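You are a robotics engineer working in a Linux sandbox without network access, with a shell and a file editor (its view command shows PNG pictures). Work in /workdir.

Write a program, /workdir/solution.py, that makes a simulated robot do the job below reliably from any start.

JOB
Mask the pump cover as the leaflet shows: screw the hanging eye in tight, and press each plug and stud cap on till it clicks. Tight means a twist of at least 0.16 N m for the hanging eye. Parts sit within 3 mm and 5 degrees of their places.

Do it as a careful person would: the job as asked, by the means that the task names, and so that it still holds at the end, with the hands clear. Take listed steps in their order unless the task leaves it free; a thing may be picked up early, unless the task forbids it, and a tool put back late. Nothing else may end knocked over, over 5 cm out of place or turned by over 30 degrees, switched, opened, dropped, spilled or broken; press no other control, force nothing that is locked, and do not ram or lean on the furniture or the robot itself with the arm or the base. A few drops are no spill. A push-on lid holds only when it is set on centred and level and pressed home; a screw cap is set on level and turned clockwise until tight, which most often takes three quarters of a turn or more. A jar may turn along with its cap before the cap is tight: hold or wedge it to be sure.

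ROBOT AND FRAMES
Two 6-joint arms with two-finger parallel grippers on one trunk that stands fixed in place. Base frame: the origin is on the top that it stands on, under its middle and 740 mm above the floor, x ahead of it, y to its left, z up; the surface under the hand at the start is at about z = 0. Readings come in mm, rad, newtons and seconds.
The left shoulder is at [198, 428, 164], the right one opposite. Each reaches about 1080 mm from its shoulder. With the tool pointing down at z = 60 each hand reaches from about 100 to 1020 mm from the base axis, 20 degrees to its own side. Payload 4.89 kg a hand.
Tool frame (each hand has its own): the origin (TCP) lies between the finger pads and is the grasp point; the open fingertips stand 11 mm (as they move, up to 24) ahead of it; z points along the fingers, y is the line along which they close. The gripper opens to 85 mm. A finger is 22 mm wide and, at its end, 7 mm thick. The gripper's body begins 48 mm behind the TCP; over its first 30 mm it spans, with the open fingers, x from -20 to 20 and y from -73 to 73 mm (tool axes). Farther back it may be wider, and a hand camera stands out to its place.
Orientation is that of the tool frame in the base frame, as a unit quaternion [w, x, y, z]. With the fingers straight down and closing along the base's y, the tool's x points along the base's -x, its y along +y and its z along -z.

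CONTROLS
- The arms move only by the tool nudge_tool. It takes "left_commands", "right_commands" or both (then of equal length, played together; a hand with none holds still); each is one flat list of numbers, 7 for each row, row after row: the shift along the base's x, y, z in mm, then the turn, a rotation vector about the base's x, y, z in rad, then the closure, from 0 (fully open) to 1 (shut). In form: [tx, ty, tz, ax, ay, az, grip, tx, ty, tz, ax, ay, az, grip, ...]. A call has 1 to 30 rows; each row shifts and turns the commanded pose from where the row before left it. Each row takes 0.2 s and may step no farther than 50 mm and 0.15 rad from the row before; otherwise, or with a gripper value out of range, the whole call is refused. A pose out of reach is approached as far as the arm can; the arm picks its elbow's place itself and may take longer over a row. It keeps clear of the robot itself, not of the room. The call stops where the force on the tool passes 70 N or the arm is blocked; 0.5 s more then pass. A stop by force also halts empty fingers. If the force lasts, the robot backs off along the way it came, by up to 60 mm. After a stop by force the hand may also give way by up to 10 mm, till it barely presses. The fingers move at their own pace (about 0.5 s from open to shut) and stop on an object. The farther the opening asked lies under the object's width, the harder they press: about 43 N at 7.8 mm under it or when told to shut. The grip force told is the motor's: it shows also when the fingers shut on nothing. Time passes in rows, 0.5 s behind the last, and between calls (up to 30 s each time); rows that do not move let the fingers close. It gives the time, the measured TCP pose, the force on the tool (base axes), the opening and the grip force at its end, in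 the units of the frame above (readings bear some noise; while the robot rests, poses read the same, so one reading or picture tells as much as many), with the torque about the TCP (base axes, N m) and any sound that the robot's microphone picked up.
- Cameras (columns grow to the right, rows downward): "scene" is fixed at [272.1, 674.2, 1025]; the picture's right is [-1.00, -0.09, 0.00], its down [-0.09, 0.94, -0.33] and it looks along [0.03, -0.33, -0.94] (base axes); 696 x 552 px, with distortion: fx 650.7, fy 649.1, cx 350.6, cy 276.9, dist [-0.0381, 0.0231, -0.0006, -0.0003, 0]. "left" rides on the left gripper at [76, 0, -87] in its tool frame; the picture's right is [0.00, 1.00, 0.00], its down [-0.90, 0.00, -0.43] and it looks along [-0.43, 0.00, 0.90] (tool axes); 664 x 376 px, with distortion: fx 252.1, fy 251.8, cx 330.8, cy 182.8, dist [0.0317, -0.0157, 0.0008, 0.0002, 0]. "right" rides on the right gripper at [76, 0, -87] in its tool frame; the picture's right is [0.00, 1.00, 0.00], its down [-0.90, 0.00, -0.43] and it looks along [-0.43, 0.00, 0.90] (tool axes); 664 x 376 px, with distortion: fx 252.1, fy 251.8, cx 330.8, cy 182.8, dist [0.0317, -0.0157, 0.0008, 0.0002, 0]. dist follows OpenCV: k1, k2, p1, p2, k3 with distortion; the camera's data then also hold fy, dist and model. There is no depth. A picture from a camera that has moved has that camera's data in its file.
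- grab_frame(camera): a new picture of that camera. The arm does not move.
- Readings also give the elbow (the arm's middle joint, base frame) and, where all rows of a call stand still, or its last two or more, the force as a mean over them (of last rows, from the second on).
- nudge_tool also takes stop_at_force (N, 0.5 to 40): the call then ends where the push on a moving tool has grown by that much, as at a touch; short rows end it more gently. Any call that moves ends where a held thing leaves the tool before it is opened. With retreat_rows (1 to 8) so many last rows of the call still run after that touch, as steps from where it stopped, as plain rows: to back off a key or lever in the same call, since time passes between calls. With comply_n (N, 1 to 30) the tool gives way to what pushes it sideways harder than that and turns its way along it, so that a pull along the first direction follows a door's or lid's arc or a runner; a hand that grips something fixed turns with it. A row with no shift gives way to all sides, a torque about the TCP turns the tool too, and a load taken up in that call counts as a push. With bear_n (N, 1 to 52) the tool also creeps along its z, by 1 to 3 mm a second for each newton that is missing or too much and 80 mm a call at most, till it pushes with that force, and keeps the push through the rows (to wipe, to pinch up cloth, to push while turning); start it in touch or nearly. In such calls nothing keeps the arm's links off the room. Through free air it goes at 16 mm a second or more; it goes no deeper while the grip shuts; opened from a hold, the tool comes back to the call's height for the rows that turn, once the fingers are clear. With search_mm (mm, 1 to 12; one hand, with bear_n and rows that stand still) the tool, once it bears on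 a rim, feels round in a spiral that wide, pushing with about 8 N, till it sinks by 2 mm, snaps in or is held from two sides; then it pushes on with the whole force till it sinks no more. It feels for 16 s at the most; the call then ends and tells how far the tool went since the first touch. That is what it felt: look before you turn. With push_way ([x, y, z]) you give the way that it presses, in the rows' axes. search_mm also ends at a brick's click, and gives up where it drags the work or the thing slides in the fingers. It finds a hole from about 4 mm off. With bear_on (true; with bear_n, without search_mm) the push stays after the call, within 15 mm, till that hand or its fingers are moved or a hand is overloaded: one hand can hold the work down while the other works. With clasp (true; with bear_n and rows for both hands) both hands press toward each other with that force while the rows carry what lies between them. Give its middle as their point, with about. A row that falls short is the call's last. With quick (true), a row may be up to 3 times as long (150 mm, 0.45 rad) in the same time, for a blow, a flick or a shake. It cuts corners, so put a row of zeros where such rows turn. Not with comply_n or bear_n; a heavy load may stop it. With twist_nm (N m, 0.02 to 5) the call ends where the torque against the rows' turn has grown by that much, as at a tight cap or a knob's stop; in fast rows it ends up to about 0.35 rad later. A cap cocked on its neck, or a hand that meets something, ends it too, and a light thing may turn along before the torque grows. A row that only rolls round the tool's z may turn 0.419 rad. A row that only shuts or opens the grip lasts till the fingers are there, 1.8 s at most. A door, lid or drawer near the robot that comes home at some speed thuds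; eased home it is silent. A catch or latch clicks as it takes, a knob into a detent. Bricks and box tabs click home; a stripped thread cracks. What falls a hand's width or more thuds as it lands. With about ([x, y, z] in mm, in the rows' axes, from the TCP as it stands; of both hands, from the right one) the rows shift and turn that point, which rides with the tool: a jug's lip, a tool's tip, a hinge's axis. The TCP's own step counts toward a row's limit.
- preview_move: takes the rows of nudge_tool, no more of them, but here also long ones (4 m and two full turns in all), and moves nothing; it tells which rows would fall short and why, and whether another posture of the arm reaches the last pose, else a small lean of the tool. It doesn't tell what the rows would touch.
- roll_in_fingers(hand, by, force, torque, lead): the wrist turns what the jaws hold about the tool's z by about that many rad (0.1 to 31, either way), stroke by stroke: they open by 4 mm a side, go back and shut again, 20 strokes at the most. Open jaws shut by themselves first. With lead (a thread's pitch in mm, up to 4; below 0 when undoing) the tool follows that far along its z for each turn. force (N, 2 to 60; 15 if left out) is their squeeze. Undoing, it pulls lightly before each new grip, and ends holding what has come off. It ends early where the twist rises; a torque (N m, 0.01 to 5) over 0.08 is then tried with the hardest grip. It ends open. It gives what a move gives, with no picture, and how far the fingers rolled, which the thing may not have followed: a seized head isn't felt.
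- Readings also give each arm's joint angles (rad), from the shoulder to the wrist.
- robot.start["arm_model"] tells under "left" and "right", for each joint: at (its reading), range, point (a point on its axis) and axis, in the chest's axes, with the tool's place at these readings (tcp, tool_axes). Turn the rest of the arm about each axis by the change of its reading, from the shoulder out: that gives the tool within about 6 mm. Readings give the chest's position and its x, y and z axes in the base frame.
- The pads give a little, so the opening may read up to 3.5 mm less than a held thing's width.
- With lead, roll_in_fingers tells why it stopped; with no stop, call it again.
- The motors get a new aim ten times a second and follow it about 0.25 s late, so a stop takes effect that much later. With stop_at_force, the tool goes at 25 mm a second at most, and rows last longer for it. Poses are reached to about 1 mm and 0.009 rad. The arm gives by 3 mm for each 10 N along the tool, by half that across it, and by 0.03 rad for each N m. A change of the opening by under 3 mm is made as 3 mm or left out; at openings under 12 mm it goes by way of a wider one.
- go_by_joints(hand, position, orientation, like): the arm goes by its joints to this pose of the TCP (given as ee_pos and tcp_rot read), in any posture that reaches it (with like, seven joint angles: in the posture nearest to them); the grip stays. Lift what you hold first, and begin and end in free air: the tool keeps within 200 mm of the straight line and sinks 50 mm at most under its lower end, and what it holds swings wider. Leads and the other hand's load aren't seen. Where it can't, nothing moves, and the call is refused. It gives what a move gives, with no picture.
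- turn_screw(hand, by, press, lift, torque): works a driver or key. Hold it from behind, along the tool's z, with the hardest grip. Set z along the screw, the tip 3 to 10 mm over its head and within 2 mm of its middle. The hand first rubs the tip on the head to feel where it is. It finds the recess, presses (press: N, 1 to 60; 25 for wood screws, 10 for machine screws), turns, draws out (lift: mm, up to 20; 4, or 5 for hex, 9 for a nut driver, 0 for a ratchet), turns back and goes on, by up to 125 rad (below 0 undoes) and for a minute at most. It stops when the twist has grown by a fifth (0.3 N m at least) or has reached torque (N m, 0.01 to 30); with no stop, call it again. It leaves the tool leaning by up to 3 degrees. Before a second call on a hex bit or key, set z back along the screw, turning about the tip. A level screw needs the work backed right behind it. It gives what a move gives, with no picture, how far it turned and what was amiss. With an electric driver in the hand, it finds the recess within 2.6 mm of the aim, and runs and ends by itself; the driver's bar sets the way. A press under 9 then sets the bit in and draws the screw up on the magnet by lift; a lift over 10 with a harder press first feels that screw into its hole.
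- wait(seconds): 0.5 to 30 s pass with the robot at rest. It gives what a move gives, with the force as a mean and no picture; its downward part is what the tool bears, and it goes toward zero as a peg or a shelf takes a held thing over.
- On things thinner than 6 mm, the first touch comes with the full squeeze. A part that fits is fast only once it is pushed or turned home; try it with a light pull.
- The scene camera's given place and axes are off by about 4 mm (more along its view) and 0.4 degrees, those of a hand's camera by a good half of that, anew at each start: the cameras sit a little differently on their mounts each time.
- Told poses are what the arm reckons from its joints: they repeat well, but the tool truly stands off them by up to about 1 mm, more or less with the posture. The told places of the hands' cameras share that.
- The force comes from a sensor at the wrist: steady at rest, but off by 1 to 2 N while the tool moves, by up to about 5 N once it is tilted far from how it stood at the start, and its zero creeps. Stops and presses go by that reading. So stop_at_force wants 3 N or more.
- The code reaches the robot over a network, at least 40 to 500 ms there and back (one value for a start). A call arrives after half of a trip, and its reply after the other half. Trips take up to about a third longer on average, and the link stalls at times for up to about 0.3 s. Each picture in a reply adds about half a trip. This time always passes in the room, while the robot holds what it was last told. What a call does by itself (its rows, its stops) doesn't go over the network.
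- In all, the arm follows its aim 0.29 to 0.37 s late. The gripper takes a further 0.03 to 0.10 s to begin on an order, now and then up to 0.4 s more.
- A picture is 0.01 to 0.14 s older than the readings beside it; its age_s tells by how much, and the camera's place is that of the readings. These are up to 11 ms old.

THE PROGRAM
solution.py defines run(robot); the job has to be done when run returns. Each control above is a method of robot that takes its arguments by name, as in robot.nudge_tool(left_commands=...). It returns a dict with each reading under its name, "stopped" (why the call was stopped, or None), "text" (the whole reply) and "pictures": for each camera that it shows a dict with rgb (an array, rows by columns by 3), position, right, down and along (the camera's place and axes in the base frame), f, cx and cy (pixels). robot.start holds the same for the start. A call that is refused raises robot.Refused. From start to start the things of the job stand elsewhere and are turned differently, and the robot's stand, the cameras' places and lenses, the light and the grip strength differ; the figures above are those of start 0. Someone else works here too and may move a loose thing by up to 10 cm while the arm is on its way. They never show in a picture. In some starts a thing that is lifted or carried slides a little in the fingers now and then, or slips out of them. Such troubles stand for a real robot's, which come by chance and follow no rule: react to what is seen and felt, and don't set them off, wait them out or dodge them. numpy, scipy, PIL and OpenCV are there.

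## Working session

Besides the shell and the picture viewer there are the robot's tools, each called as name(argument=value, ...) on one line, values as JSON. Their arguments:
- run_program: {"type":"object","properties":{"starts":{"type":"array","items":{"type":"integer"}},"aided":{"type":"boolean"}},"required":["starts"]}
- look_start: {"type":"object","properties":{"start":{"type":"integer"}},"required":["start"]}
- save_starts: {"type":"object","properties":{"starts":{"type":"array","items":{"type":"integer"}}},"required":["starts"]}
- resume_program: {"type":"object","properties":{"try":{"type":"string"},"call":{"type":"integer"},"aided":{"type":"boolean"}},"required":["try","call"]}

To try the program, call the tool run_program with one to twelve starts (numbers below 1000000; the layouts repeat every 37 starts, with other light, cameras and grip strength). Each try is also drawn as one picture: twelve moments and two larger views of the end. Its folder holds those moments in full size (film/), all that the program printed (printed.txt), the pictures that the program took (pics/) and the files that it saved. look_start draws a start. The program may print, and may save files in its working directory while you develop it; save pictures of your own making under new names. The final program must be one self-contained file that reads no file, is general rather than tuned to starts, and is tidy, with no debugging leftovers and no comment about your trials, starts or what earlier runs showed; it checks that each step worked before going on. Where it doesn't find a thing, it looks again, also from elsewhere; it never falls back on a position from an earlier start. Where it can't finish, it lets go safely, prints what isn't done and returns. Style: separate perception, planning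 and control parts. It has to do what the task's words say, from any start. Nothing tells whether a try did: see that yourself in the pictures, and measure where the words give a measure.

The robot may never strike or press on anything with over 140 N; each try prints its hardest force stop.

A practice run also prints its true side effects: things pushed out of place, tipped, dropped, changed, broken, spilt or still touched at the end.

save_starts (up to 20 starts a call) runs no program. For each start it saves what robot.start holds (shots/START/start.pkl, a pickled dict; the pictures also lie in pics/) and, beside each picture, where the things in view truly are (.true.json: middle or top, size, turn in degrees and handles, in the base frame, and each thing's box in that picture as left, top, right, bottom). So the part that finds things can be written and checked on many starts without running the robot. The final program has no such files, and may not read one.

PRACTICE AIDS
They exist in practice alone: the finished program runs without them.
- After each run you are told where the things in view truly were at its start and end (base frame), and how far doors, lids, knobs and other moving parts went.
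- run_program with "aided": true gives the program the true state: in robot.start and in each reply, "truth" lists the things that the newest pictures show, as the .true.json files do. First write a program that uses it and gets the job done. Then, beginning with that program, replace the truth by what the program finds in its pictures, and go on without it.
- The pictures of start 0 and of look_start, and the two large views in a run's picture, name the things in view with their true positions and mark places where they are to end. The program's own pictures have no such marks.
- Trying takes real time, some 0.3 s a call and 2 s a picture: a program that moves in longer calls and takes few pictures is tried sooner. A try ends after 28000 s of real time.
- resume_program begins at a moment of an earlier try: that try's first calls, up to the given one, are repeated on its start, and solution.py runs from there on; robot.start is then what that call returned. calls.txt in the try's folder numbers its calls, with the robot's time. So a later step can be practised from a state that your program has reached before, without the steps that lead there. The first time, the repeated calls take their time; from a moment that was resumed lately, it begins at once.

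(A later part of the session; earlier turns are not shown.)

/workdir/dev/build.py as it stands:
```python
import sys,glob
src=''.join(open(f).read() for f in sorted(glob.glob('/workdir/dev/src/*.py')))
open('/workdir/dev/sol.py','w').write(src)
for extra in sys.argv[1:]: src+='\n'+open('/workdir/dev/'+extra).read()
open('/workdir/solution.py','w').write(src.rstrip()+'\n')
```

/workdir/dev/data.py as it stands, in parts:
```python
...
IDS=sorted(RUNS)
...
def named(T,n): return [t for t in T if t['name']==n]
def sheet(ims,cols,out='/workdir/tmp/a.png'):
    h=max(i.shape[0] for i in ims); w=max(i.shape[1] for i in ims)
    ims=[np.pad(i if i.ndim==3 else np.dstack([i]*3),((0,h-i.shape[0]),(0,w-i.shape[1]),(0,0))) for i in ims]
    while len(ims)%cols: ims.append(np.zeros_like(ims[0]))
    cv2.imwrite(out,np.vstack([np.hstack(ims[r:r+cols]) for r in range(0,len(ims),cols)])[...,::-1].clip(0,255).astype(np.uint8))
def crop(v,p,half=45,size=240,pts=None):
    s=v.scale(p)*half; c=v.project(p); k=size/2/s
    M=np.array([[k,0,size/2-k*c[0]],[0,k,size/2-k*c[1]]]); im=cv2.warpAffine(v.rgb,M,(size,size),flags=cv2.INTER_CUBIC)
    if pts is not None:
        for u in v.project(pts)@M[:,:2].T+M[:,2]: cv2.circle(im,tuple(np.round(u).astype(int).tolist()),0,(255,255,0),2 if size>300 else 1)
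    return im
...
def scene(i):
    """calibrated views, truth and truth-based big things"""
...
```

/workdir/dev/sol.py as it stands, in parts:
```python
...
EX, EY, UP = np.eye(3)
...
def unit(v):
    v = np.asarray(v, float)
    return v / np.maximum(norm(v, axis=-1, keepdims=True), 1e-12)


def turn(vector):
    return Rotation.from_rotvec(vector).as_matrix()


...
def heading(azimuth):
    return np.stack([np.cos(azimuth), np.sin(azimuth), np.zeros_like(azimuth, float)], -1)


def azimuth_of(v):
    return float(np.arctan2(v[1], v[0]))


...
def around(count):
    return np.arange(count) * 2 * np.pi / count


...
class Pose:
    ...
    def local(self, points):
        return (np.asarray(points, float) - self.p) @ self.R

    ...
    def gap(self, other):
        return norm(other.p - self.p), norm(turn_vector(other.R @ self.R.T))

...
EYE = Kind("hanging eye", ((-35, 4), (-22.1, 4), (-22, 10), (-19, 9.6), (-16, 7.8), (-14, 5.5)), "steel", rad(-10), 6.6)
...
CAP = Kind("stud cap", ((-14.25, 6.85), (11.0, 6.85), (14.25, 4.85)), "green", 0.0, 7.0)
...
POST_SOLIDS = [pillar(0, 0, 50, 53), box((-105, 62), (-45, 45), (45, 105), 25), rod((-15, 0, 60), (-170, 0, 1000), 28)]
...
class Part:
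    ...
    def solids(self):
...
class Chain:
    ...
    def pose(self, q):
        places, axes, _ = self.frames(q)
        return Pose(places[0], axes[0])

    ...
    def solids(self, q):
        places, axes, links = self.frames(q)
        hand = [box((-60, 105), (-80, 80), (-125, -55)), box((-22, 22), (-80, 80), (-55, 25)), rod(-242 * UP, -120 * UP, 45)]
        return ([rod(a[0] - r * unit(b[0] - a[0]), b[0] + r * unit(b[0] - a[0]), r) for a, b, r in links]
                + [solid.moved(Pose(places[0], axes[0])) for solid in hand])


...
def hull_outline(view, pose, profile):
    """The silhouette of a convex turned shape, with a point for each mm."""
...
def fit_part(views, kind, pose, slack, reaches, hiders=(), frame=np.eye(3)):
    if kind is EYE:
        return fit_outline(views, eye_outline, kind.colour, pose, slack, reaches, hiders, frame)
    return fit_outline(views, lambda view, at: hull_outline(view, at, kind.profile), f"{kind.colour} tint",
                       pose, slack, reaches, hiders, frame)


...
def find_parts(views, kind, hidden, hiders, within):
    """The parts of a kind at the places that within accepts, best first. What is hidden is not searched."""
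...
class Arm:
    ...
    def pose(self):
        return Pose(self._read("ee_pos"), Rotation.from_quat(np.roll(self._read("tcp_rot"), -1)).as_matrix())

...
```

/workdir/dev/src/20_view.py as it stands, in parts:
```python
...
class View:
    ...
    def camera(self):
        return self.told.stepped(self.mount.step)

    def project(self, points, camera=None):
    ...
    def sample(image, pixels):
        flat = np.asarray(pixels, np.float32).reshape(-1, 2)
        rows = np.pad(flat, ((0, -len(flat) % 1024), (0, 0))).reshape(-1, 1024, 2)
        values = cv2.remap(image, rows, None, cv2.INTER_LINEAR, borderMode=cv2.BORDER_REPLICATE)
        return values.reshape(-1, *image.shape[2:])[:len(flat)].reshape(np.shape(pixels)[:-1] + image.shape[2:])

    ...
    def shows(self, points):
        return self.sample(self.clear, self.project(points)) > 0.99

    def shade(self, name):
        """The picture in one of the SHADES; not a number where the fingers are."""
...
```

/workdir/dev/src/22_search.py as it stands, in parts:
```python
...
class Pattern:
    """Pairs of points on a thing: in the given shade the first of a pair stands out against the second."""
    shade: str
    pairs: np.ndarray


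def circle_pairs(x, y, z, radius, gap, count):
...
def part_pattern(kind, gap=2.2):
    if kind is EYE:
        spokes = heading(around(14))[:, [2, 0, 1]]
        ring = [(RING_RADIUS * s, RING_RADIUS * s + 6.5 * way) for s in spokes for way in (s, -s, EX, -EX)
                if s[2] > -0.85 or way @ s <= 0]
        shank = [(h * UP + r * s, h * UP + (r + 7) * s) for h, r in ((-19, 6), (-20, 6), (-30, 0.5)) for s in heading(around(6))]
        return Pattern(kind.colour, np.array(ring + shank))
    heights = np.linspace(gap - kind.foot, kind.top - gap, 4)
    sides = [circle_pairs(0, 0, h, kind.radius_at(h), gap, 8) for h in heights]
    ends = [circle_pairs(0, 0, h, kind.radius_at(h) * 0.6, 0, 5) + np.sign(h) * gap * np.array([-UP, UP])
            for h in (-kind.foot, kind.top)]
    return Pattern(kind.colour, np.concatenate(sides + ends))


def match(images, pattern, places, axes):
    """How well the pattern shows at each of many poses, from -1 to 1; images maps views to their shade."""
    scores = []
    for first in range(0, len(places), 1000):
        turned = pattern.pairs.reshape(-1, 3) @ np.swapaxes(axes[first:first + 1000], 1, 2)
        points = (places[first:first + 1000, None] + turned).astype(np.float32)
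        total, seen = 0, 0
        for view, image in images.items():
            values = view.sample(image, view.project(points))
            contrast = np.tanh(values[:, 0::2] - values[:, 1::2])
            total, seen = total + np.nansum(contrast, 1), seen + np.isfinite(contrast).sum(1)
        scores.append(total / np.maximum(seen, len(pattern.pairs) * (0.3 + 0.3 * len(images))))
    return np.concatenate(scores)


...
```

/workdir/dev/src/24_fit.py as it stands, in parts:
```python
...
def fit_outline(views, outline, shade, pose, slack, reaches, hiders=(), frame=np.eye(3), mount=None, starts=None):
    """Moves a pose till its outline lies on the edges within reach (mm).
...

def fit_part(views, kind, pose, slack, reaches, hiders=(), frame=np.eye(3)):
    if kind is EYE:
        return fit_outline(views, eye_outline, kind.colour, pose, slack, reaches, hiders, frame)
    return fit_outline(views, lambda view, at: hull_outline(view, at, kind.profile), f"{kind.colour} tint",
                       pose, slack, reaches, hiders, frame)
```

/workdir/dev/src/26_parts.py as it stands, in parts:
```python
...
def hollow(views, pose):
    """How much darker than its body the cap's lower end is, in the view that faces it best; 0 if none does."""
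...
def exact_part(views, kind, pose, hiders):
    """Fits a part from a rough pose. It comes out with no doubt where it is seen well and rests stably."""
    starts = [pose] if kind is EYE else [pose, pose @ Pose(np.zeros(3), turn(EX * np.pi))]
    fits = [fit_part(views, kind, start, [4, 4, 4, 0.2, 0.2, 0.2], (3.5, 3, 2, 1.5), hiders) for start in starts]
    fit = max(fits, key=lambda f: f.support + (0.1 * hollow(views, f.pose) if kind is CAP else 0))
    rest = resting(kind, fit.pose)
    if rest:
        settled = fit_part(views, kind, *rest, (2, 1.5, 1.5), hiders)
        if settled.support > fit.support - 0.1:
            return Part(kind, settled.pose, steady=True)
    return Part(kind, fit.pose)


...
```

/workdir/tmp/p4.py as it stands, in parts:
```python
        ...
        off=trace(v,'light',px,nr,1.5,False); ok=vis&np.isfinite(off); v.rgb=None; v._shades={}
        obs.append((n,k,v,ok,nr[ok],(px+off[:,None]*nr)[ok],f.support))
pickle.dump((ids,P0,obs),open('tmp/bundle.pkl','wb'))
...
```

View /workdir/tmp/a.png

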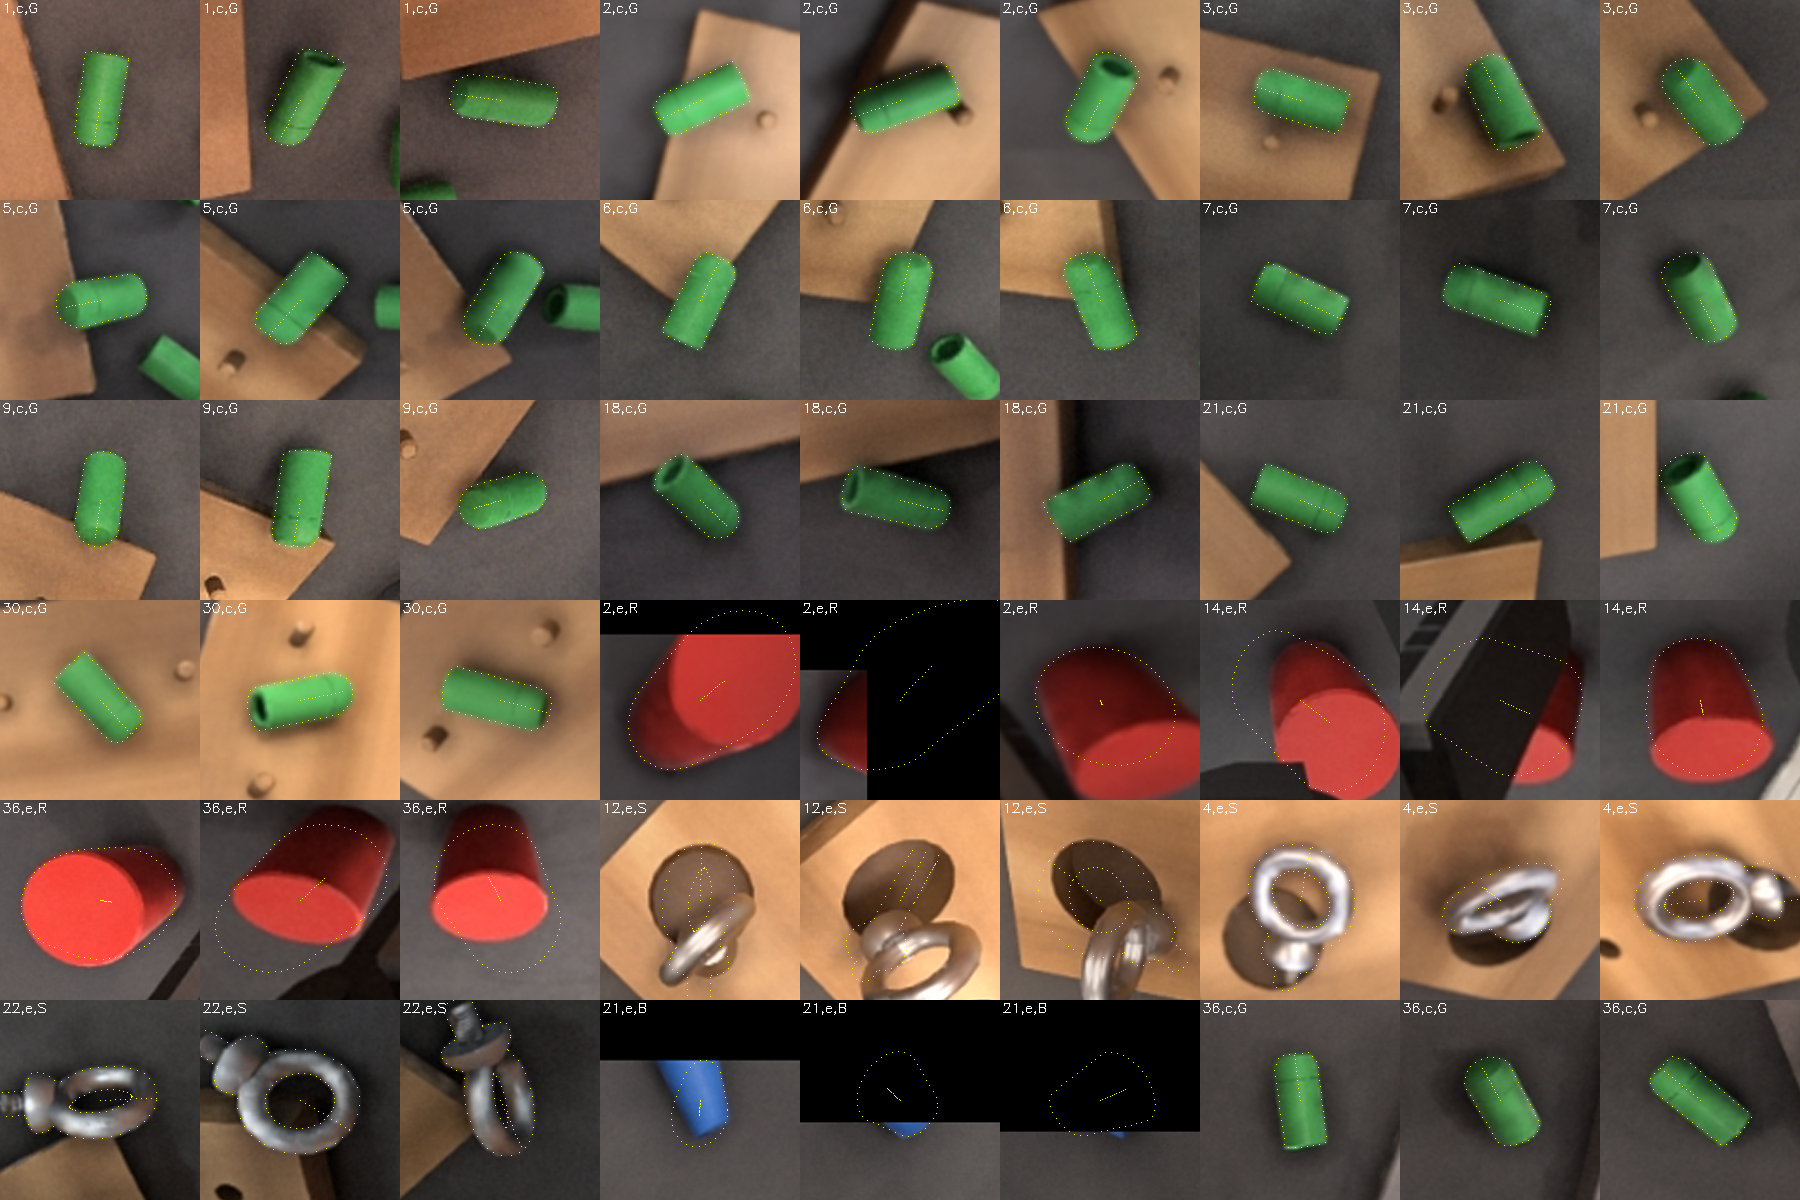

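```bash
cd /workdir
cat dev/exp.py | head -150; python3 - <<'E'
import sys; sys.path.insert(0,'/workdir/dev')
from data import *
V,T,S=scene(9)
for t in T: print(t)
E
```

```text
from cov0 import *
rad=np.radians
class X:
    def __init__(s,robot,side='left'):
        s.robot=robot; s.side=side; s.L=Arm(robot,side); s.O=Arm(robot,'right' if side=='left' else 'left')
    def shot(s):
        return Cam(s.robot.grab_frame(camera=s.side)['pictures'][s.side])
    def show(s,tag):
        L=s.L; r=L.last; extra=[l[:200] for l in r['text'].split('\n') if not l.startswith(('left_','right_','chest','time','left joints','right joints'))]
        print(tag,L.meas()[0],'F',L.F,'M',r[s.side+'_moment'],'w',L.w,extra or '')
    def truth(s,name):
        r=s.robot.grab_frame(camera=s.side); print('   ',[(t['centre'],t['yaw'],t['tilt']) for t in r['truth'] if t['name']==name])
    def calib(s,pose):
        C=[]; L=s.L
        for psi,t,h,d in [(135,0,130,(0,0)),(135,25,120,(-70,-70)),(135,25,120,(70,70)),(225,25,110,(0,0)),(45,-25,130,(0,0)),(45,0,120,(0,0))]:
            R=down(rad(psi),rad(t)); p=np.r_[pose[:2],h]-R[:,2]*[1,1,0]*60+np.r_[d,0]
            L.joint(p,R); C.append(s.shot()); print(L.err())
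        return fit(C,pose)
{'name': 'pump cover', 'centre': [239.0, 316.0, 25.0], 'size': [220.0, 150.0, 50.0], 'yaw': -116.0, 'tilt': 0, 'foot_top_z': [0.0, 50.0]}
{'name': 'large plug', 'centre': [483.0, 555.0, 17.0], 'size': [38.0, 38.0, 33.0], 'yaw': -127.0, 'tilt': 0, 'foot_top_z': [0.0, 33.0]}
{'name': 'small plug', 'centre': [479.0, 350.0, 7.0], 'size': [19.0, 19.0, 31.0], 'yaw': 16.0, 'tilt': 82, 'foot_top_z': [-7.0, 22.0]}
{'name': 'small plug', 'centre': [305.0, 533.0, 7.0], 'size': [19.0, 19.0, 31.0], 'yaw': -55.0, 'tilt': 82, 'foot_top_z': [-7.0, 22.0]}
{'name': 'stud cap', 'centre': [280.0, 139.0, 7.0], 'size': [14.0, 14.0, 29.0], 'yaw': -172.0, 'tilt': 90, 'foot_top_z': [0.0, 14.0]}
{'name': 'stud cap', 'centre': [72.0, 228.0, 14.0], 'size': [14.0, 14.0, 29.0], 'yaw': 103.0, 'tilt': 55, 'foot_top_z': [-2.0, 30.0]}
{'name': 'stud cap', 'centre': [144.0, 109.0, 7.0], 'size': [14.0, 14.0, 29.0], 'yaw': -57.0, 'tilt': 89, 'foot_top_z': [-3.0, 17.0]}
{'name': 'stud cap', 'centre': [105.0, 2.0, 7.0], 'size': [14.0, 14.0, 29.0], 'yaw': -135.0, 'tilt': 90, 'foot_top_z': [0.0, 14.0]}
{'name': 'hanging eye', 'centre': [576.0, 427.0, 8.0], 'size': [38.0, 20.0, 54.0], 'yaw': -17.0, 'tilt': 100, 'foot_top_z': [-7.0, 22.0]}
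{'name': 'peg board', 'centre': [86.0, 152.0, 11.0], 'size': [120.0, 120.0, 21.0], 'yaw': -142.0, 'tilt': 0, 'foot_top_z': [0.0, 21.0]}
{'name': 'leaflet', 'centre': [382.0, 37.0, 133.0], 'size': [420.0, 193.0, 265.0], 'yaw': -131.0, 'tilt': 0, 'foot_top_z': [0.0, 265.0]}
{'name': 'plug block', 'centre': [431.0, 445.0, 11.0], 'size': [130.0, 125.0, 21.0], 'yaw': -135.0, 'tilt': 0, 'foot_top_z': [0.0, 21.0]}
```

```bash
cd /workdir && export OMP_NUM_THREADS=1 && python3 - <<'E'
p='dev/src/22_search.py'; s=open(p).read()
s=s.replace('''    shade: str
    pairs: np.ndarray
''','''    shade: str
    pairs: np.ndarray
    second_weight: float = 1.0
''')
s=s.replace("contrast = np.tanh(values[:, 0::2] - values[:, 1::2])","contrast = np.tanh(values[:, 0::2] - pattern.second_weight * values[:, 1::2])")
s=s.replace("return Pattern(kind.colour, np.concatenate(sides + ends))","return Pattern(kind.colour, np.concatenate(sides + ends), 0.5)")
open(p,'w').write(s)
E
python3 dev/build.py
cat > tmp/p11.py <<'E'
import sys,time; sys.path.insert(0,'/workdir/dev'); sys.path.insert(0,'/workdir/tmp')
from data import *
# statistics of the darkness of cap ends
rows=[]
for i in IDS:
    V,T,S=scene(i)
    if len(V)<15: continue
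    base=S.chain.solids(np.zeros(6))[:2]
    odd=max(named(T,'stud cap'),key=lambda t:abs(t['tilt']-90)+t['centre'][2]); W=V[12:15]; c=odd['centre']
    for s,p in find_parts(W,CAP,S.ls+POST_SOLIDS+base,S.cs+S.hs,lambda p:norm(p[:2]-c[:2])<70):
        o=[]
        for v in W:
            for sg in (-1,1):
                end=p.pose(UP*14.25*sg); f=unit(v.camera.p-end)@p.pose.axis*sg
                if f>.2 and v.shows(end):
                    L=v.shade('light'); 
                    ring=p.pose(UP*14.25*sg+5.5*heading(around(12))); mid=p.pose(UP*14.25*sg+2*heading(around(6)))
                    a=np.nanmean(v.sample(L,v.project(mid))); b=np.nanmedian(v.sample(L,v.project(ring))); body=np.nanmedian(v.sample(L,v.project(p.pose(np.outer(np.linspace(-8,8,5),UP)))))
                    o.append(f"{'open' if sg<0 else 'CLOSED'} f{f:.2f} ring{b-a:.2f} body{body-a:.2f}"); rows.append((sg,f,b-a,body-a))
        fl=p.pose@Pose(np.zeros(3),turn(EX*np.pi))
        su=[fit_part(W,CAP,q,[4,4,4,.2,.2,.2],(2,1.5,1.5)).support for q in (p.pose,fl)]
        print(i,f'{s:.2f} sup {su[0]:.2f} {su[1]:.2f}',' | '.join(o))
E
python3 tmp/p11.py
```

```text
0 0.65 sup 0.87 0.75 CLOSED f0.56 ring1.15 body3.03 | CLOSED f0.27 ring0.55 body2.09
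1 0.65 sup 0.87 0.73 CLOSED f0.61 ring0.75 body2.60
1 0.64 sup 0.77 0.67 open f0.31 ring0.94 body2.82 | CLOSED f0.43 ring-0.07 body2.42
2 0.65 sup 0.88 0.75 open f0.56 ring2.38 body3.63
3 0.64 sup 0.85 0.68 open f0.29 ring1.25 body1.93 | CLOSED f0.56 ring0.33 body2.01
4 0.62 sup 0.80 0.77 open f0.47 ring0.89 body4.41
5 0.63 sup 0.88 0.73 CLOSED f0.62 ring0.51 body1.89 | CLOSED f0.49 ring0.98 body1.53
5 0.62 sup 0.65 0.82 CLOSED f0.22 ring0.34 body3.87
5 0.61 sup 0.87 0.76 open f0.53 ring1.68 body5.95
6 0.64 sup 0.91 0.78 CLOSED f0.42 ring-0.16 body0.68 | CLOSED f0.35 ring0.59 body1.05
6 0.63 sup 0.89 0.77 open f0.68 ring2.00 body4.93
7 0.63 sup 0.79 0.84 open f0.57 ring0.74 body4.02
7 0.62 sup 0.78 0.80 open f0.29 ring-0.22 body2.08 | open f0.29 ring0.17 body1.36 | open f0.69 ring0.50 body2.27
8 0.66 sup 0.89 0.70 CLOSED f0.52 ring0.84 body2.83
9 0.64 sup 0.90 0.73 CLOSED f0.54 ring0.44 body0.99 | CLOSED f0.83 ring-0.06 body0.38
10 0.62 sup 0.89 0.73 open f0.34 ring0.60 body3.31 | CLOSED f0.32 ring0.06 body2.23
11 0.64 sup 0.91 0.74 open f0.66 ring3.17 body3.94 | open f0.71 ring3.22 body3.61
12 0.64 sup 0.76 0.78 open f0.55 ring2.05 body6.35
13 0.64 sup 0.89 0.68 CLOSED f0.52 ring-0.16 body2.64
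13 0.62 sup 0.89 0.75 open f0.26 ring1.38 body5.92 | open f0.39 ring2.18 body5.70
14 0.65 sup 0.31 0.72 open f0.43 ring1.41 body3.60 | CLOSED f0.35 ring0.89 body2.68
15 0.62 sup 0.84 0.73 open f0.55 ring2.83 body4.57 | CLOSED f0.55 ring1.25 body4.66
16 0.65 sup 0.86 0.64 open f0.50 ring2.77 body5.95
17 0.65 sup 0.88 0.68 CLOSED f0.56 ring1.37 body3.87
18 0.62 sup 0.84 0.73 open f0.46 ring2.40 body2.16 | open f0.36 ring1.71 body1.92
19 0.64 sup 0.82 0.67 open f0.53 ring1.79 body4.23
20 0.62 sup 0.89 0.75 CLOSED f0.45 ring1.06 body3.26 | open f0.45 ring0.54 body2.77
21 0.63 sup 0.94 0.76 open f0.55 ring1.42 body5.56
22 0.61 sup 0.90 0.72 CLOSED f0.23 ring-1.12 body0.04 | CLOSED f0.49 ring-0.98 body0.67
24 0.62 sup 0.88 0.72 open f0.21 ring0.33 body2.08 | open f0.44 ring2.15 body4.76 | CLOSED f0.24 ring-0.56 body1.93
24 0.62 sup 0.95 0.76 open f0.43 ring1.74 body3.62 | open f0.37 ring1.06 body1.94
26 0.64 sup 0.89 0.71 CLOSED f0.53 ring0.71 body3.44
26 0.64 sup 0.84 0.74 CLOSED f0.24 ring0.30 body2.27 | CLOSED f0.49 ring0.99 body2.10
27 0.64 sup 0.85 0.72 CLOSED f0.27 ring0.43 body2.57 | CLOSED f0.47 ring0.69 body3.58
29 0.63 sup 0.82 0.74 open f0.21 ring3.25 body7.00 | CLOSED f0.46 ring0.79 body4.12
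30 0.66 sup 0.87 0.72 open f0.43 ring2.75 body3.94 | CLOSED f0.20 ring0.48 body2.02
32 0.63 sup 0.87 0.73 CLOSED f0.36 ring0.12 body3.69 | open f0.34 ring2.31 body3.65
33 0.65 sup 0.82 0.81 open f0.56 ring1.64 body2.88
33 0.63 sup 0.84 0.74 open f0.43 ring1.16 body2.41
34 0.65 sup 0.84 0.68 open f0.40 ring3.41 body5.65 | open f0.41 ring3.24 body5.62
35 0.65 sup 0.86 0.74 open f0.53 ring2.97 body7.10
36 0.64 sup 0.89 0.70 CLOSED f0.58 ring-0.31 body2.23
```

```bash
cd /workdir && export OMP_NUM_THREADS=1 && cat > tmp/p12.py <<'E'
import sys,time; sys.path.insert(0,'/workdir/dev'); sys.path.insert(0,'/workdir/tmp')
from data import *
ims=[]
for i in map(int,sys.argv[1:]):
    V,T,S=scene(i)
    base=S.chain.solids(np.zeros(6))[:2]
    odd=max(named(T,'stud cap'),key=lambda t:abs(t['tilt']-90)+t['centre'][2]); W=V[12:15]; c=odd['centre']
    s,p=min(find_parts(W,CAP,S.ls+POST_SOLIDS+base,S.cs+S.hs,lambda p:norm(p[:2]-c[:2])<70),key=lambda f:norm(f[1].pose.p-c))
    q=p.pose
    for k in range(5):
        f=fit_part(W,CAP,q,[4,4,4,.2,.2,.2],(1.5,)); print(i,f.pose.p,f.pose.axis,f.support,np.degrees(q.gap(f.pose)[1])); q=f.pose
    for v in W:
        rgb=v.rgb
        pts=p.pose(hull_outline(v,p.pose,CAP.profile)[0])
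        ims.append(crop(v,p.pose.p,22,300,pts))
        v.rgb=np.dstack([np.nan_to_num(v.shade('green tint'))*20+30]*3).clip(0,255).astype(np.uint8); ims.append(crop(v,p.pose.p,22,300,pts)); v.rgb=rgb
sheet(ims,6)
E
python3 tmp/p12.py 14 7 12 4
```

```text
14 [ 396.72 -492.19   19.44] [-0.46  0.89 -0.  ] 0.7756493418629886 8.345935973156115
14 [ 396.73 -492.2    19.48] [-0.46  0.89 -0.  ] 0.820429731300213 14.100744405590179
14 [ 396.72 -492.21   19.46] [-0.46  0.89 -0.  ] 0.7664087965045702 7.626249196560062
14 [ 396.72 -492.21   19.48] [-0.46  0.89 -0.01] 0.7742034566421987 8.125875370150009
14 [ 396.73 -492.2    19.46] [-0.46  0.89 -0.  ] 0.8110651854362171 12.778567451693895
7 [109.75 -24.94   7.54] [0.81 0.59 0.02] 0.7931526683325524 1.3449203975414465
7 [109.75 -24.94   7.59] [0.81 0.59 0.02] 0.798300697608076 4.378293819749876
7 [109.75 -24.93   7.57] [0.81 0.59 0.02] 0.7910420543103159 0.9583033992590321
7 [109.74 -24.94   7.59] [0.81 0.59 0.02] 0.8043556180970992 5.401387803647403
7 [109.75 -24.94   7.59] [0.81 0.59 0.02] 0.7963225063443273 3.9704219211621266
12 [231.2   56.97   6.52] [-0.45  0.89  0.04] 0.7629195070049625 8.427774903461065
12 [231.2   56.98   6.49] [-0.45  0.89  0.05] 0.768389760672879 7.981888392071018
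12 [231.19  56.98   6.5 ] [-0.45  0.89  0.05] 0.7665560378173883 7.589603164047852
12 [231.19  56.98   6.5 ] [-0.45  0.89  0.05] 0.7652677121121758 7.585265241721646
12 [231.19  56.98   6.49] [-0.45  0.89  0.05] 0.7659049394301539 8.392100441312502
4 [ 552.09 -461.35    7.02] [-0.95  0.31  0.01] 0.8023263927563861 3.0233285385021094
4 [ 552.06 -461.33    6.97] [-0.95  0.31  0.02] 0.8022599317502607 5.064518343171949
4 [ 552.07 -461.34    7.03] [-0.95  0.31  0.01] 0.801229331568982 0.137604072612413
4 [ 552.08 -461.35    7.04] [-0.95  0.31  0.01] 0.801994384792611 0.25877648817886223
4 [ 552.08 -461.34    7.04] [-0.95  0.31  0.02] 0.8035735196209769 0.11649658093550741
```

View /workdir/tmp/a.png

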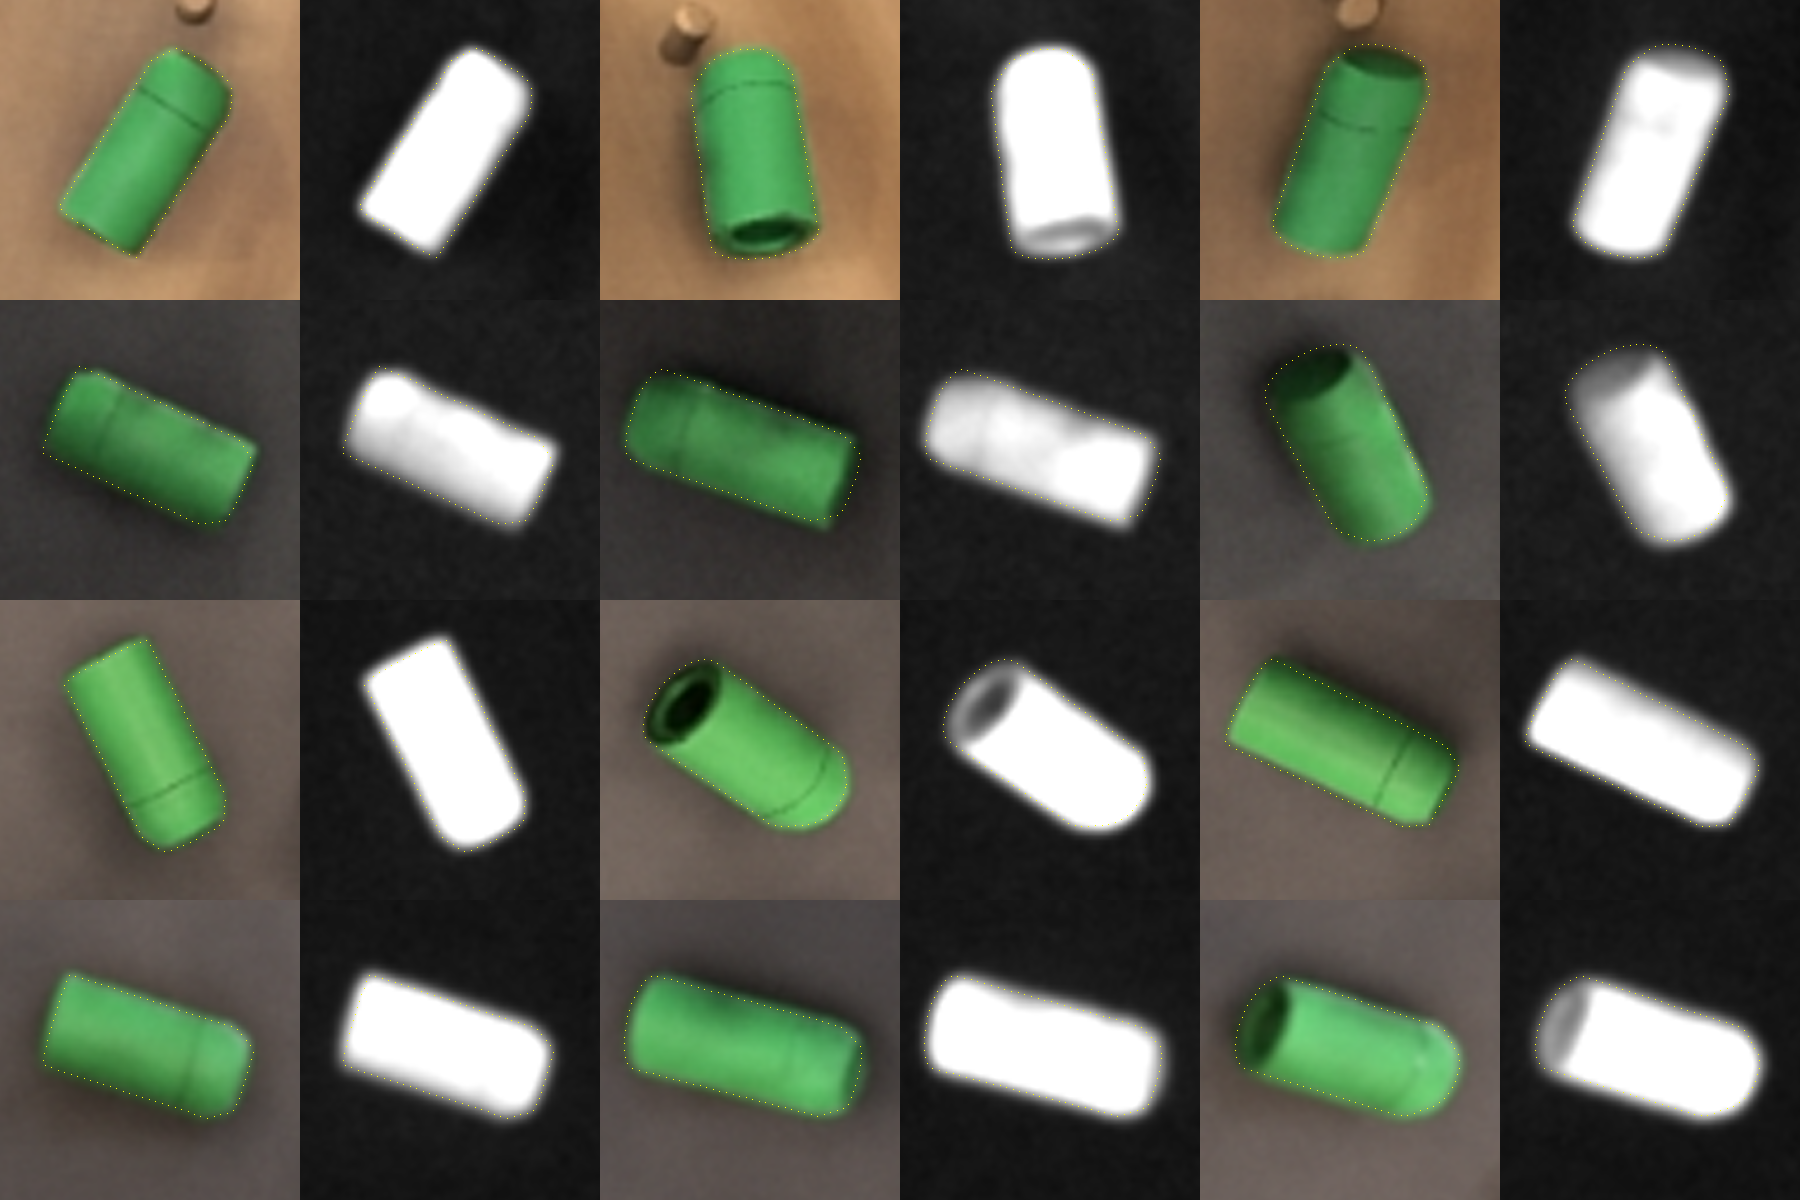

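```bash
cd /workdir && export OMP_NUM_THREADS=1 && python3 - <<'E'
p='dev/src/24_fit.py'; s=open(p).read()
s=s[:s.index('def fit_part(')]+'''def fit_part(views, kind, pose, slack, reaches, hiders=(), frame=np.eye(3)):
    if kind is EYE:
        return fit_outline(views, eye_outline, kind.colour, pose, slack, reaches, hiders, frame)
    return fit_outline(views, lambda view, at: hull_outline(view, at, kind.profile), f"{kind.colour} tint",
                       pose, slack, reaches, hiders, frame)


def fit_freely(views, kind, pose, reaches, hiders=(), shift=4.0, swing=0.2):
    return fit_part(views, kind, pose, [shift] * 3 + [swing, swing, swing * (kind is EYE)], reaches, hiders, pose.R)


'''
open(p,'w').write(s)
p='dev/src/26_parts.py'; s=open(p).read()
s=s.replace("fits = [fit_part(views, kind, start, [4, 4, 4, 0.2, 0.2, 0.2], (3.5, 3, 2, 1.5), hiders) for start in starts]","fits = [fit_freely(views, kind, start, (3.5, 3, 2, 1.5), hiders) for start in starts]")
s=s.replace("f.support + (0.1 * hollow(views, f.pose) if kind is CAP else 0))","f.support)")
open(p,'w').write(s)
E
python3 dev/build.py
cat > tmp/p11.py <<'E'
import sys,time; sys.path.insert(0,'/workdir/dev'); sys.path.insert(0,'/workdir/tmp')
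from data import *
import matplotlib; matplotlib.use('Agg'); import matplotlib.pyplot as plt
fig,ax=plt.subplots(7,7,figsize=(18,12)); ax=iter(ax.flat)
for i in IDS:
    V,T,S=scene(i)
    if len(V)<15: continue
    base=S.chain.solids(np.zeros(6))[:2]
    odd=max(named(T,'stud cap'),key=lambda t:abs(t['tilt']-90)+t['centre'][2]); W=V[12:15]; c=odd['centre']
    for s,p in find_parts(W,CAP,S.ls+POST_SOLIDS+base,S.cs+S.hs,lambda p:norm(p[:2]-c[:2])<70):
        fl=p.pose@Pose(np.zeros(3),turn(EX*np.pi))
        F=[fit_freely(W,CAP,q,(2,1.5,1.5)) for q in (p.pose,fl)]; P=F[0].pose
        hs=np.arange(-11,11.01,.25); a=next(ax)
        for v in W:
            az=azimuth_of(P.local(v.camera.p))+np.linspace(-.9,.9,13)
            pts=P(hs[:,None,None]*UP+6.85*heading(az))
            pr=np.nanmean(v.sample(v.shade('light'),v.project(pts)),1); a.plot(hs[5:-5],(pr[:-10]+pr[10:])/2-pr[5:-5])
        a.set_title(f'{i} {F[0].support:.2f} {F[1].support:.2f}',fontsize=9); a.set_ylim(-.3,.6)
plt.tight_layout(); plt.savefig('tmp/a.png',dpi=90)
E
python3 tmp/p11.py
```

```text
Traceback (most recent call last):
  File "/workdir/tmp/p11.py", line 3, in <module>
    import matplotlib; matplotlib.use('Agg'); import matplotlib.pyplot as plt
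    ^^^^^^^^^^^^^^^^^
ModuleNotFoundError: No module named 'matplotlib'
```

View /workdir/tmp/a.png

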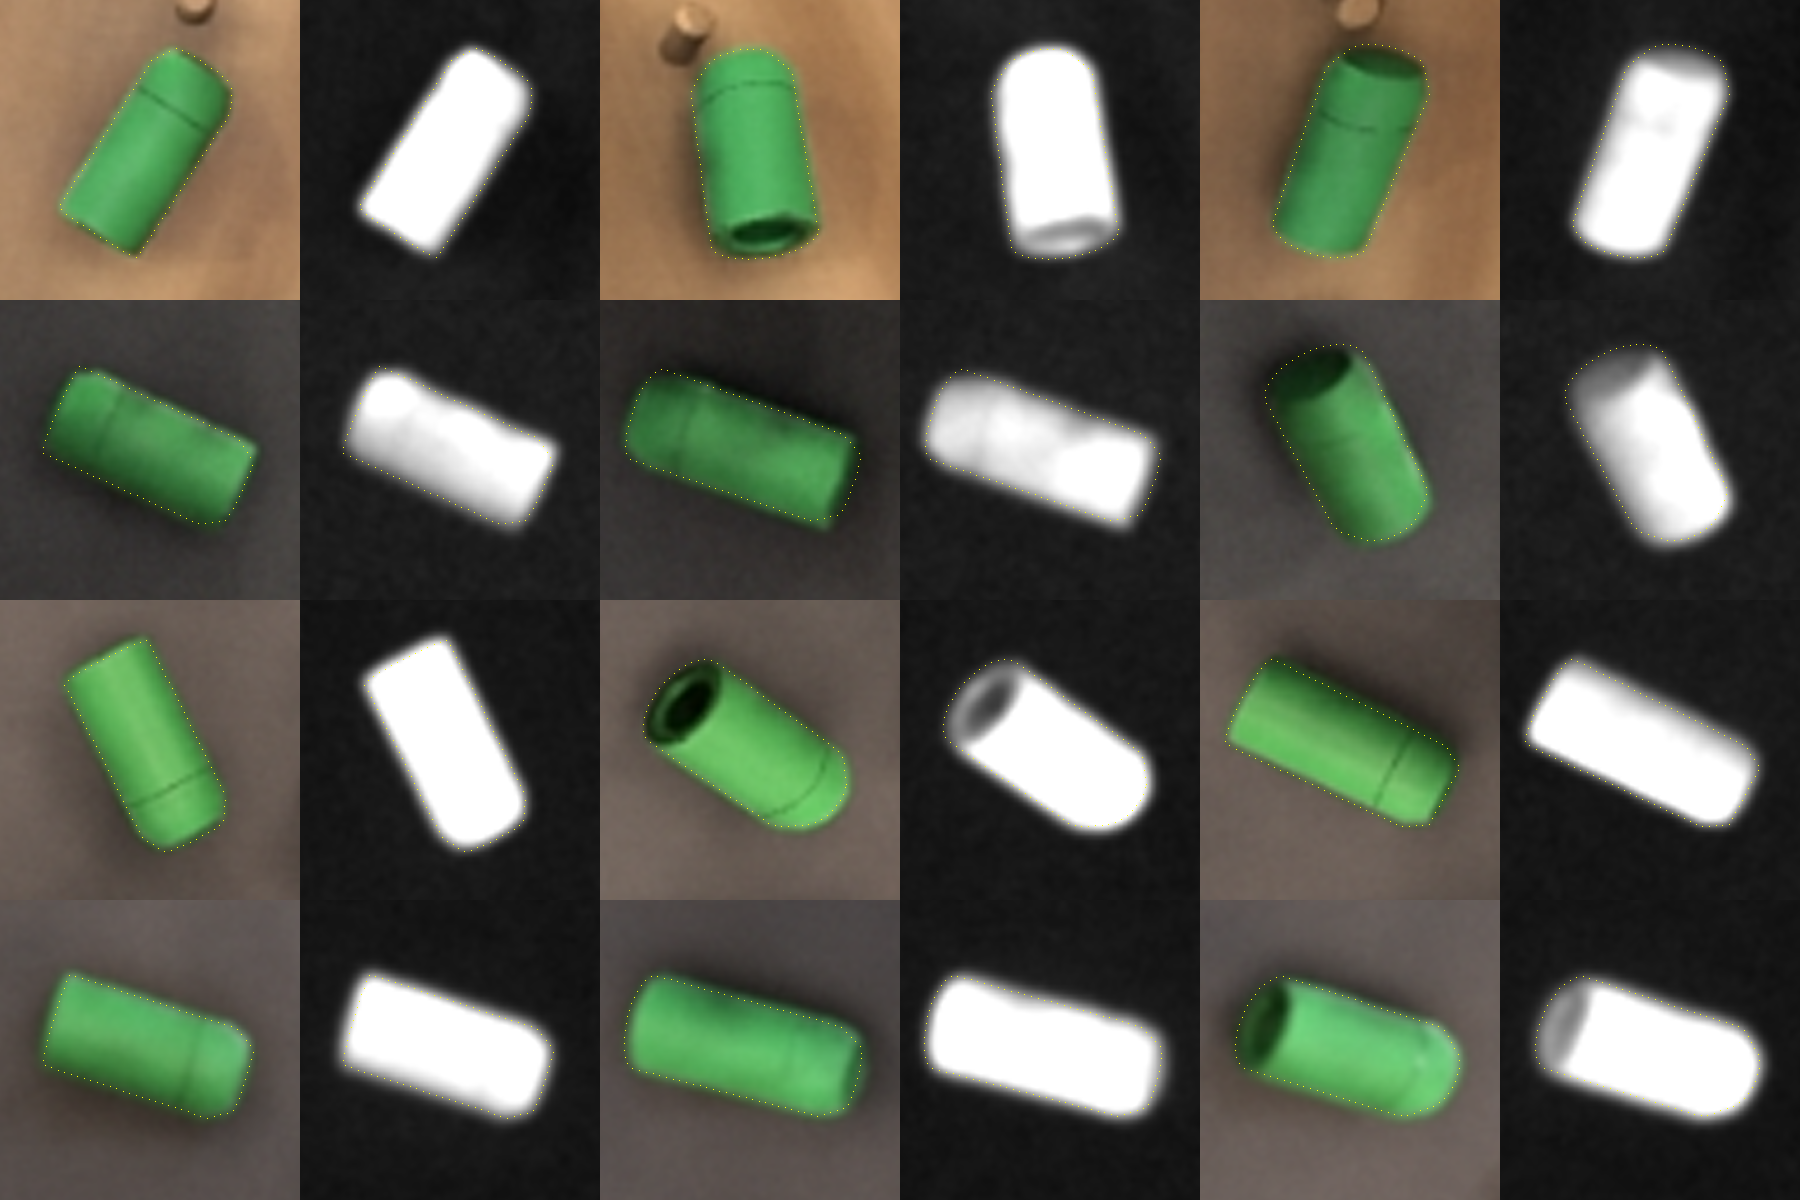

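```bash
cd /workdir && export OMP_NUM_THREADS=1 && cat > tmp/p11.py <<'E'
import sys,time; sys.path.insert(0,'/workdir/dev'); sys.path.insert(0,'/workdir/tmp')
from data import *
for i in IDS:
    V,T,S=scene(i)
    if len(V)<15: continue
    base=S.chain.solids(np.zeros(6))[:2]
    odd=max(named(T,'stud cap'),key=lambda t:abs(t['tilt']-90)+t['centre'][2]); W=V[12:15]; c=odd['centre']
    for s,p in find_parts(W,CAP,S.ls+POST_SOLIDS+base,S.cs+S.hs,lambda p:norm(p[:2]-c[:2])<70):
        fl=p.pose@Pose(np.zeros(3),turn(EX*np.pi))
        F=[fit_freely(W,CAP,q,(2,1.5,1.5)) for q in (p.pose,fl)]; P=F[0].pose
        hs=np.arange(-11,11.01,.25); prs=[]
        for v in W:
            az=azimuth_of(P.local(v.camera.p))+np.linspace(-.9,.9,13)
            pts=P(hs[:,None,None]*UP+6.85*heading(az))
            pr=np.nanmean(v.sample(v.shade('light'),v.project(pts)),1); prs.append((pr[:-10]+pr[10:])/2-pr[5:-5])
        h=hs[5:-5]; pr=np.nanmean(prs,0); up=(h>4)&(h<8.5); dn=(h<-4)&(h>-8.5)
        print(f'{i} {"s" if p.steady else "?"} {F[0].support:.2f} {F[1].support:.2f}  top {pr[up].max():.2f}@{h[up][pr[up].argmax()]}  low {pr[dn].max():.2f}@{h[dn][pr[dn].argmax()]}  z {P.p[2]:.1f}')
E
python3 tmp/p11.py 2>&1 | grep -v -i warn
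```

```text
0 s 0.86 0.74  top 0.19@7.0  low 0.01@-4.75  z 19.0
1 ? 0.81 0.70  top 0.13@6.75  low 0.01@-6.25  z 7.9
1 s 0.76 0.63  top 0.18@6.25  low 0.02@-7.0  z 7.9
2 s 0.85 0.71  top 0.13@6.25  low 0.01@-6.75  z 19.5
3 s 0.84 0.68  top 0.06@6.75  low 0.01@-8.25  z 18.8
4 s 0.80 0.76  top 0.10@6.25  low 0.02@-4.25  z 7.0
5 ? 0.90 0.74  top 0.16@6.75  low 0.01@-8.25  z 15.0
5 s 0.81 0.66  top 0.18@6.5  low 0.01@-4.25  z 7.3
5 s 0.87 0.77  top 0.17@6.5  low 0.02@-7.0  z 7.4
6 ? 0.91 0.78  top 0.03@6.5  low 0.02@-4.25  z 19.7
6 s 0.89 0.76  top 0.05@5.75  low 0.01@-6.0  z 7.6
7 s 0.84 0.79  top 0.10@6.75  low 0.02@-4.75  z 7.3
7 s 0.79 0.77  top 0.11@6.5  low 0.01@-5.0  z 7.1
8 s 0.87 0.69  top 0.22@6.75  low 0.02@-8.25  z 19.0
9 ? 0.89 0.73  top 0.10@6.5  low 0.01@-5.75  z 14.1
10 s 0.89 0.73  top 0.24@6.5  low 0.03@-4.25  z 7.1
11 ? 0.90 0.74  top 0.19@6.5  low 0.00@-5.0  z 13.2
12 ? 0.78 0.76  top 0.01@4.75  low 0.19@-6.75  z 6.0
13 s 0.89 0.67  top 0.13@6.5  low 0.03@-7.75  z 7.1
13 s 0.89 0.75  top 0.30@6.5  low 0.02@-7.25  z 7.1
14 s 0.73 0.66  top 0.27@6.5  low 0.01@-7.75  z 19.5
15 s 0.89 0.72  top 0.18@6.5  low 0.02@-5.25  z 7.3
16 s 0.85 0.69  top 0.37@6.5  low 0.03@-7.75  z 19.1
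17 s 0.87 0.68  top 0.25@6.75  low 0.03@-6.0  z 19.0
18 ? 0.86 0.73  top 0.13@6.5  low 0.04@-5.0  z 12.1
19 s 0.84 0.74  top 0.11@6.5  low 0.02@-4.25  z 6.9
20 s 0.89 0.75  top 0.23@6.75  low 0.00@-8.25  z 7.1
21 s 0.91 0.75  top 0.22@6.5  low 0.01@-7.75  z 7.5
22 ? 0.88 0.71  top 0.05@6.75  low 0.01@-6.5  z 7.7
24 s 0.87 0.71  top 0.35@6.25  low 0.02@-4.25  z 7.2
24 s 0.95 0.75  top 0.16@6.75  low 0.01@-4.25  z 7.3
26 s 0.89 0.71  top 0.26@6.75  low 0.01@-7.5  z 7.5
26 s 0.82 0.69  top 0.12@7.25  low 0.01@-8.25  z 7.6
27 s 0.84 0.72  top 0.11@6.5  low 0.01@-7.75  z 18.9
29 s 0.82 0.71  top 0.30@6.75  low 0.00@-8.0  z 7.4
30 s 0.82 0.69  top 0.10@6.5  low 0.01@-8.25  z 19.3
32 s 0.86 0.73  top 0.20@6.75  low 0.01@-5.25  z 7.5
33 s 0.81 0.78  top 0.25@6.5  low 0.01@-5.5  z 19.2
33 s 0.79 0.74  top 0.22@6.25  low 0.01@-7.0  z 7.2
34 s 0.84 0.65  top 0.22@6.5  low 0.02@-5.0  z 19.5
35 s 0.86 0.74  top 0.13@6.5  low 0.02@-5.0  z 19.3
36 ? 0.87 0.70  top 0.22@6.75  low 0.02@-5.0  z 7.8
```

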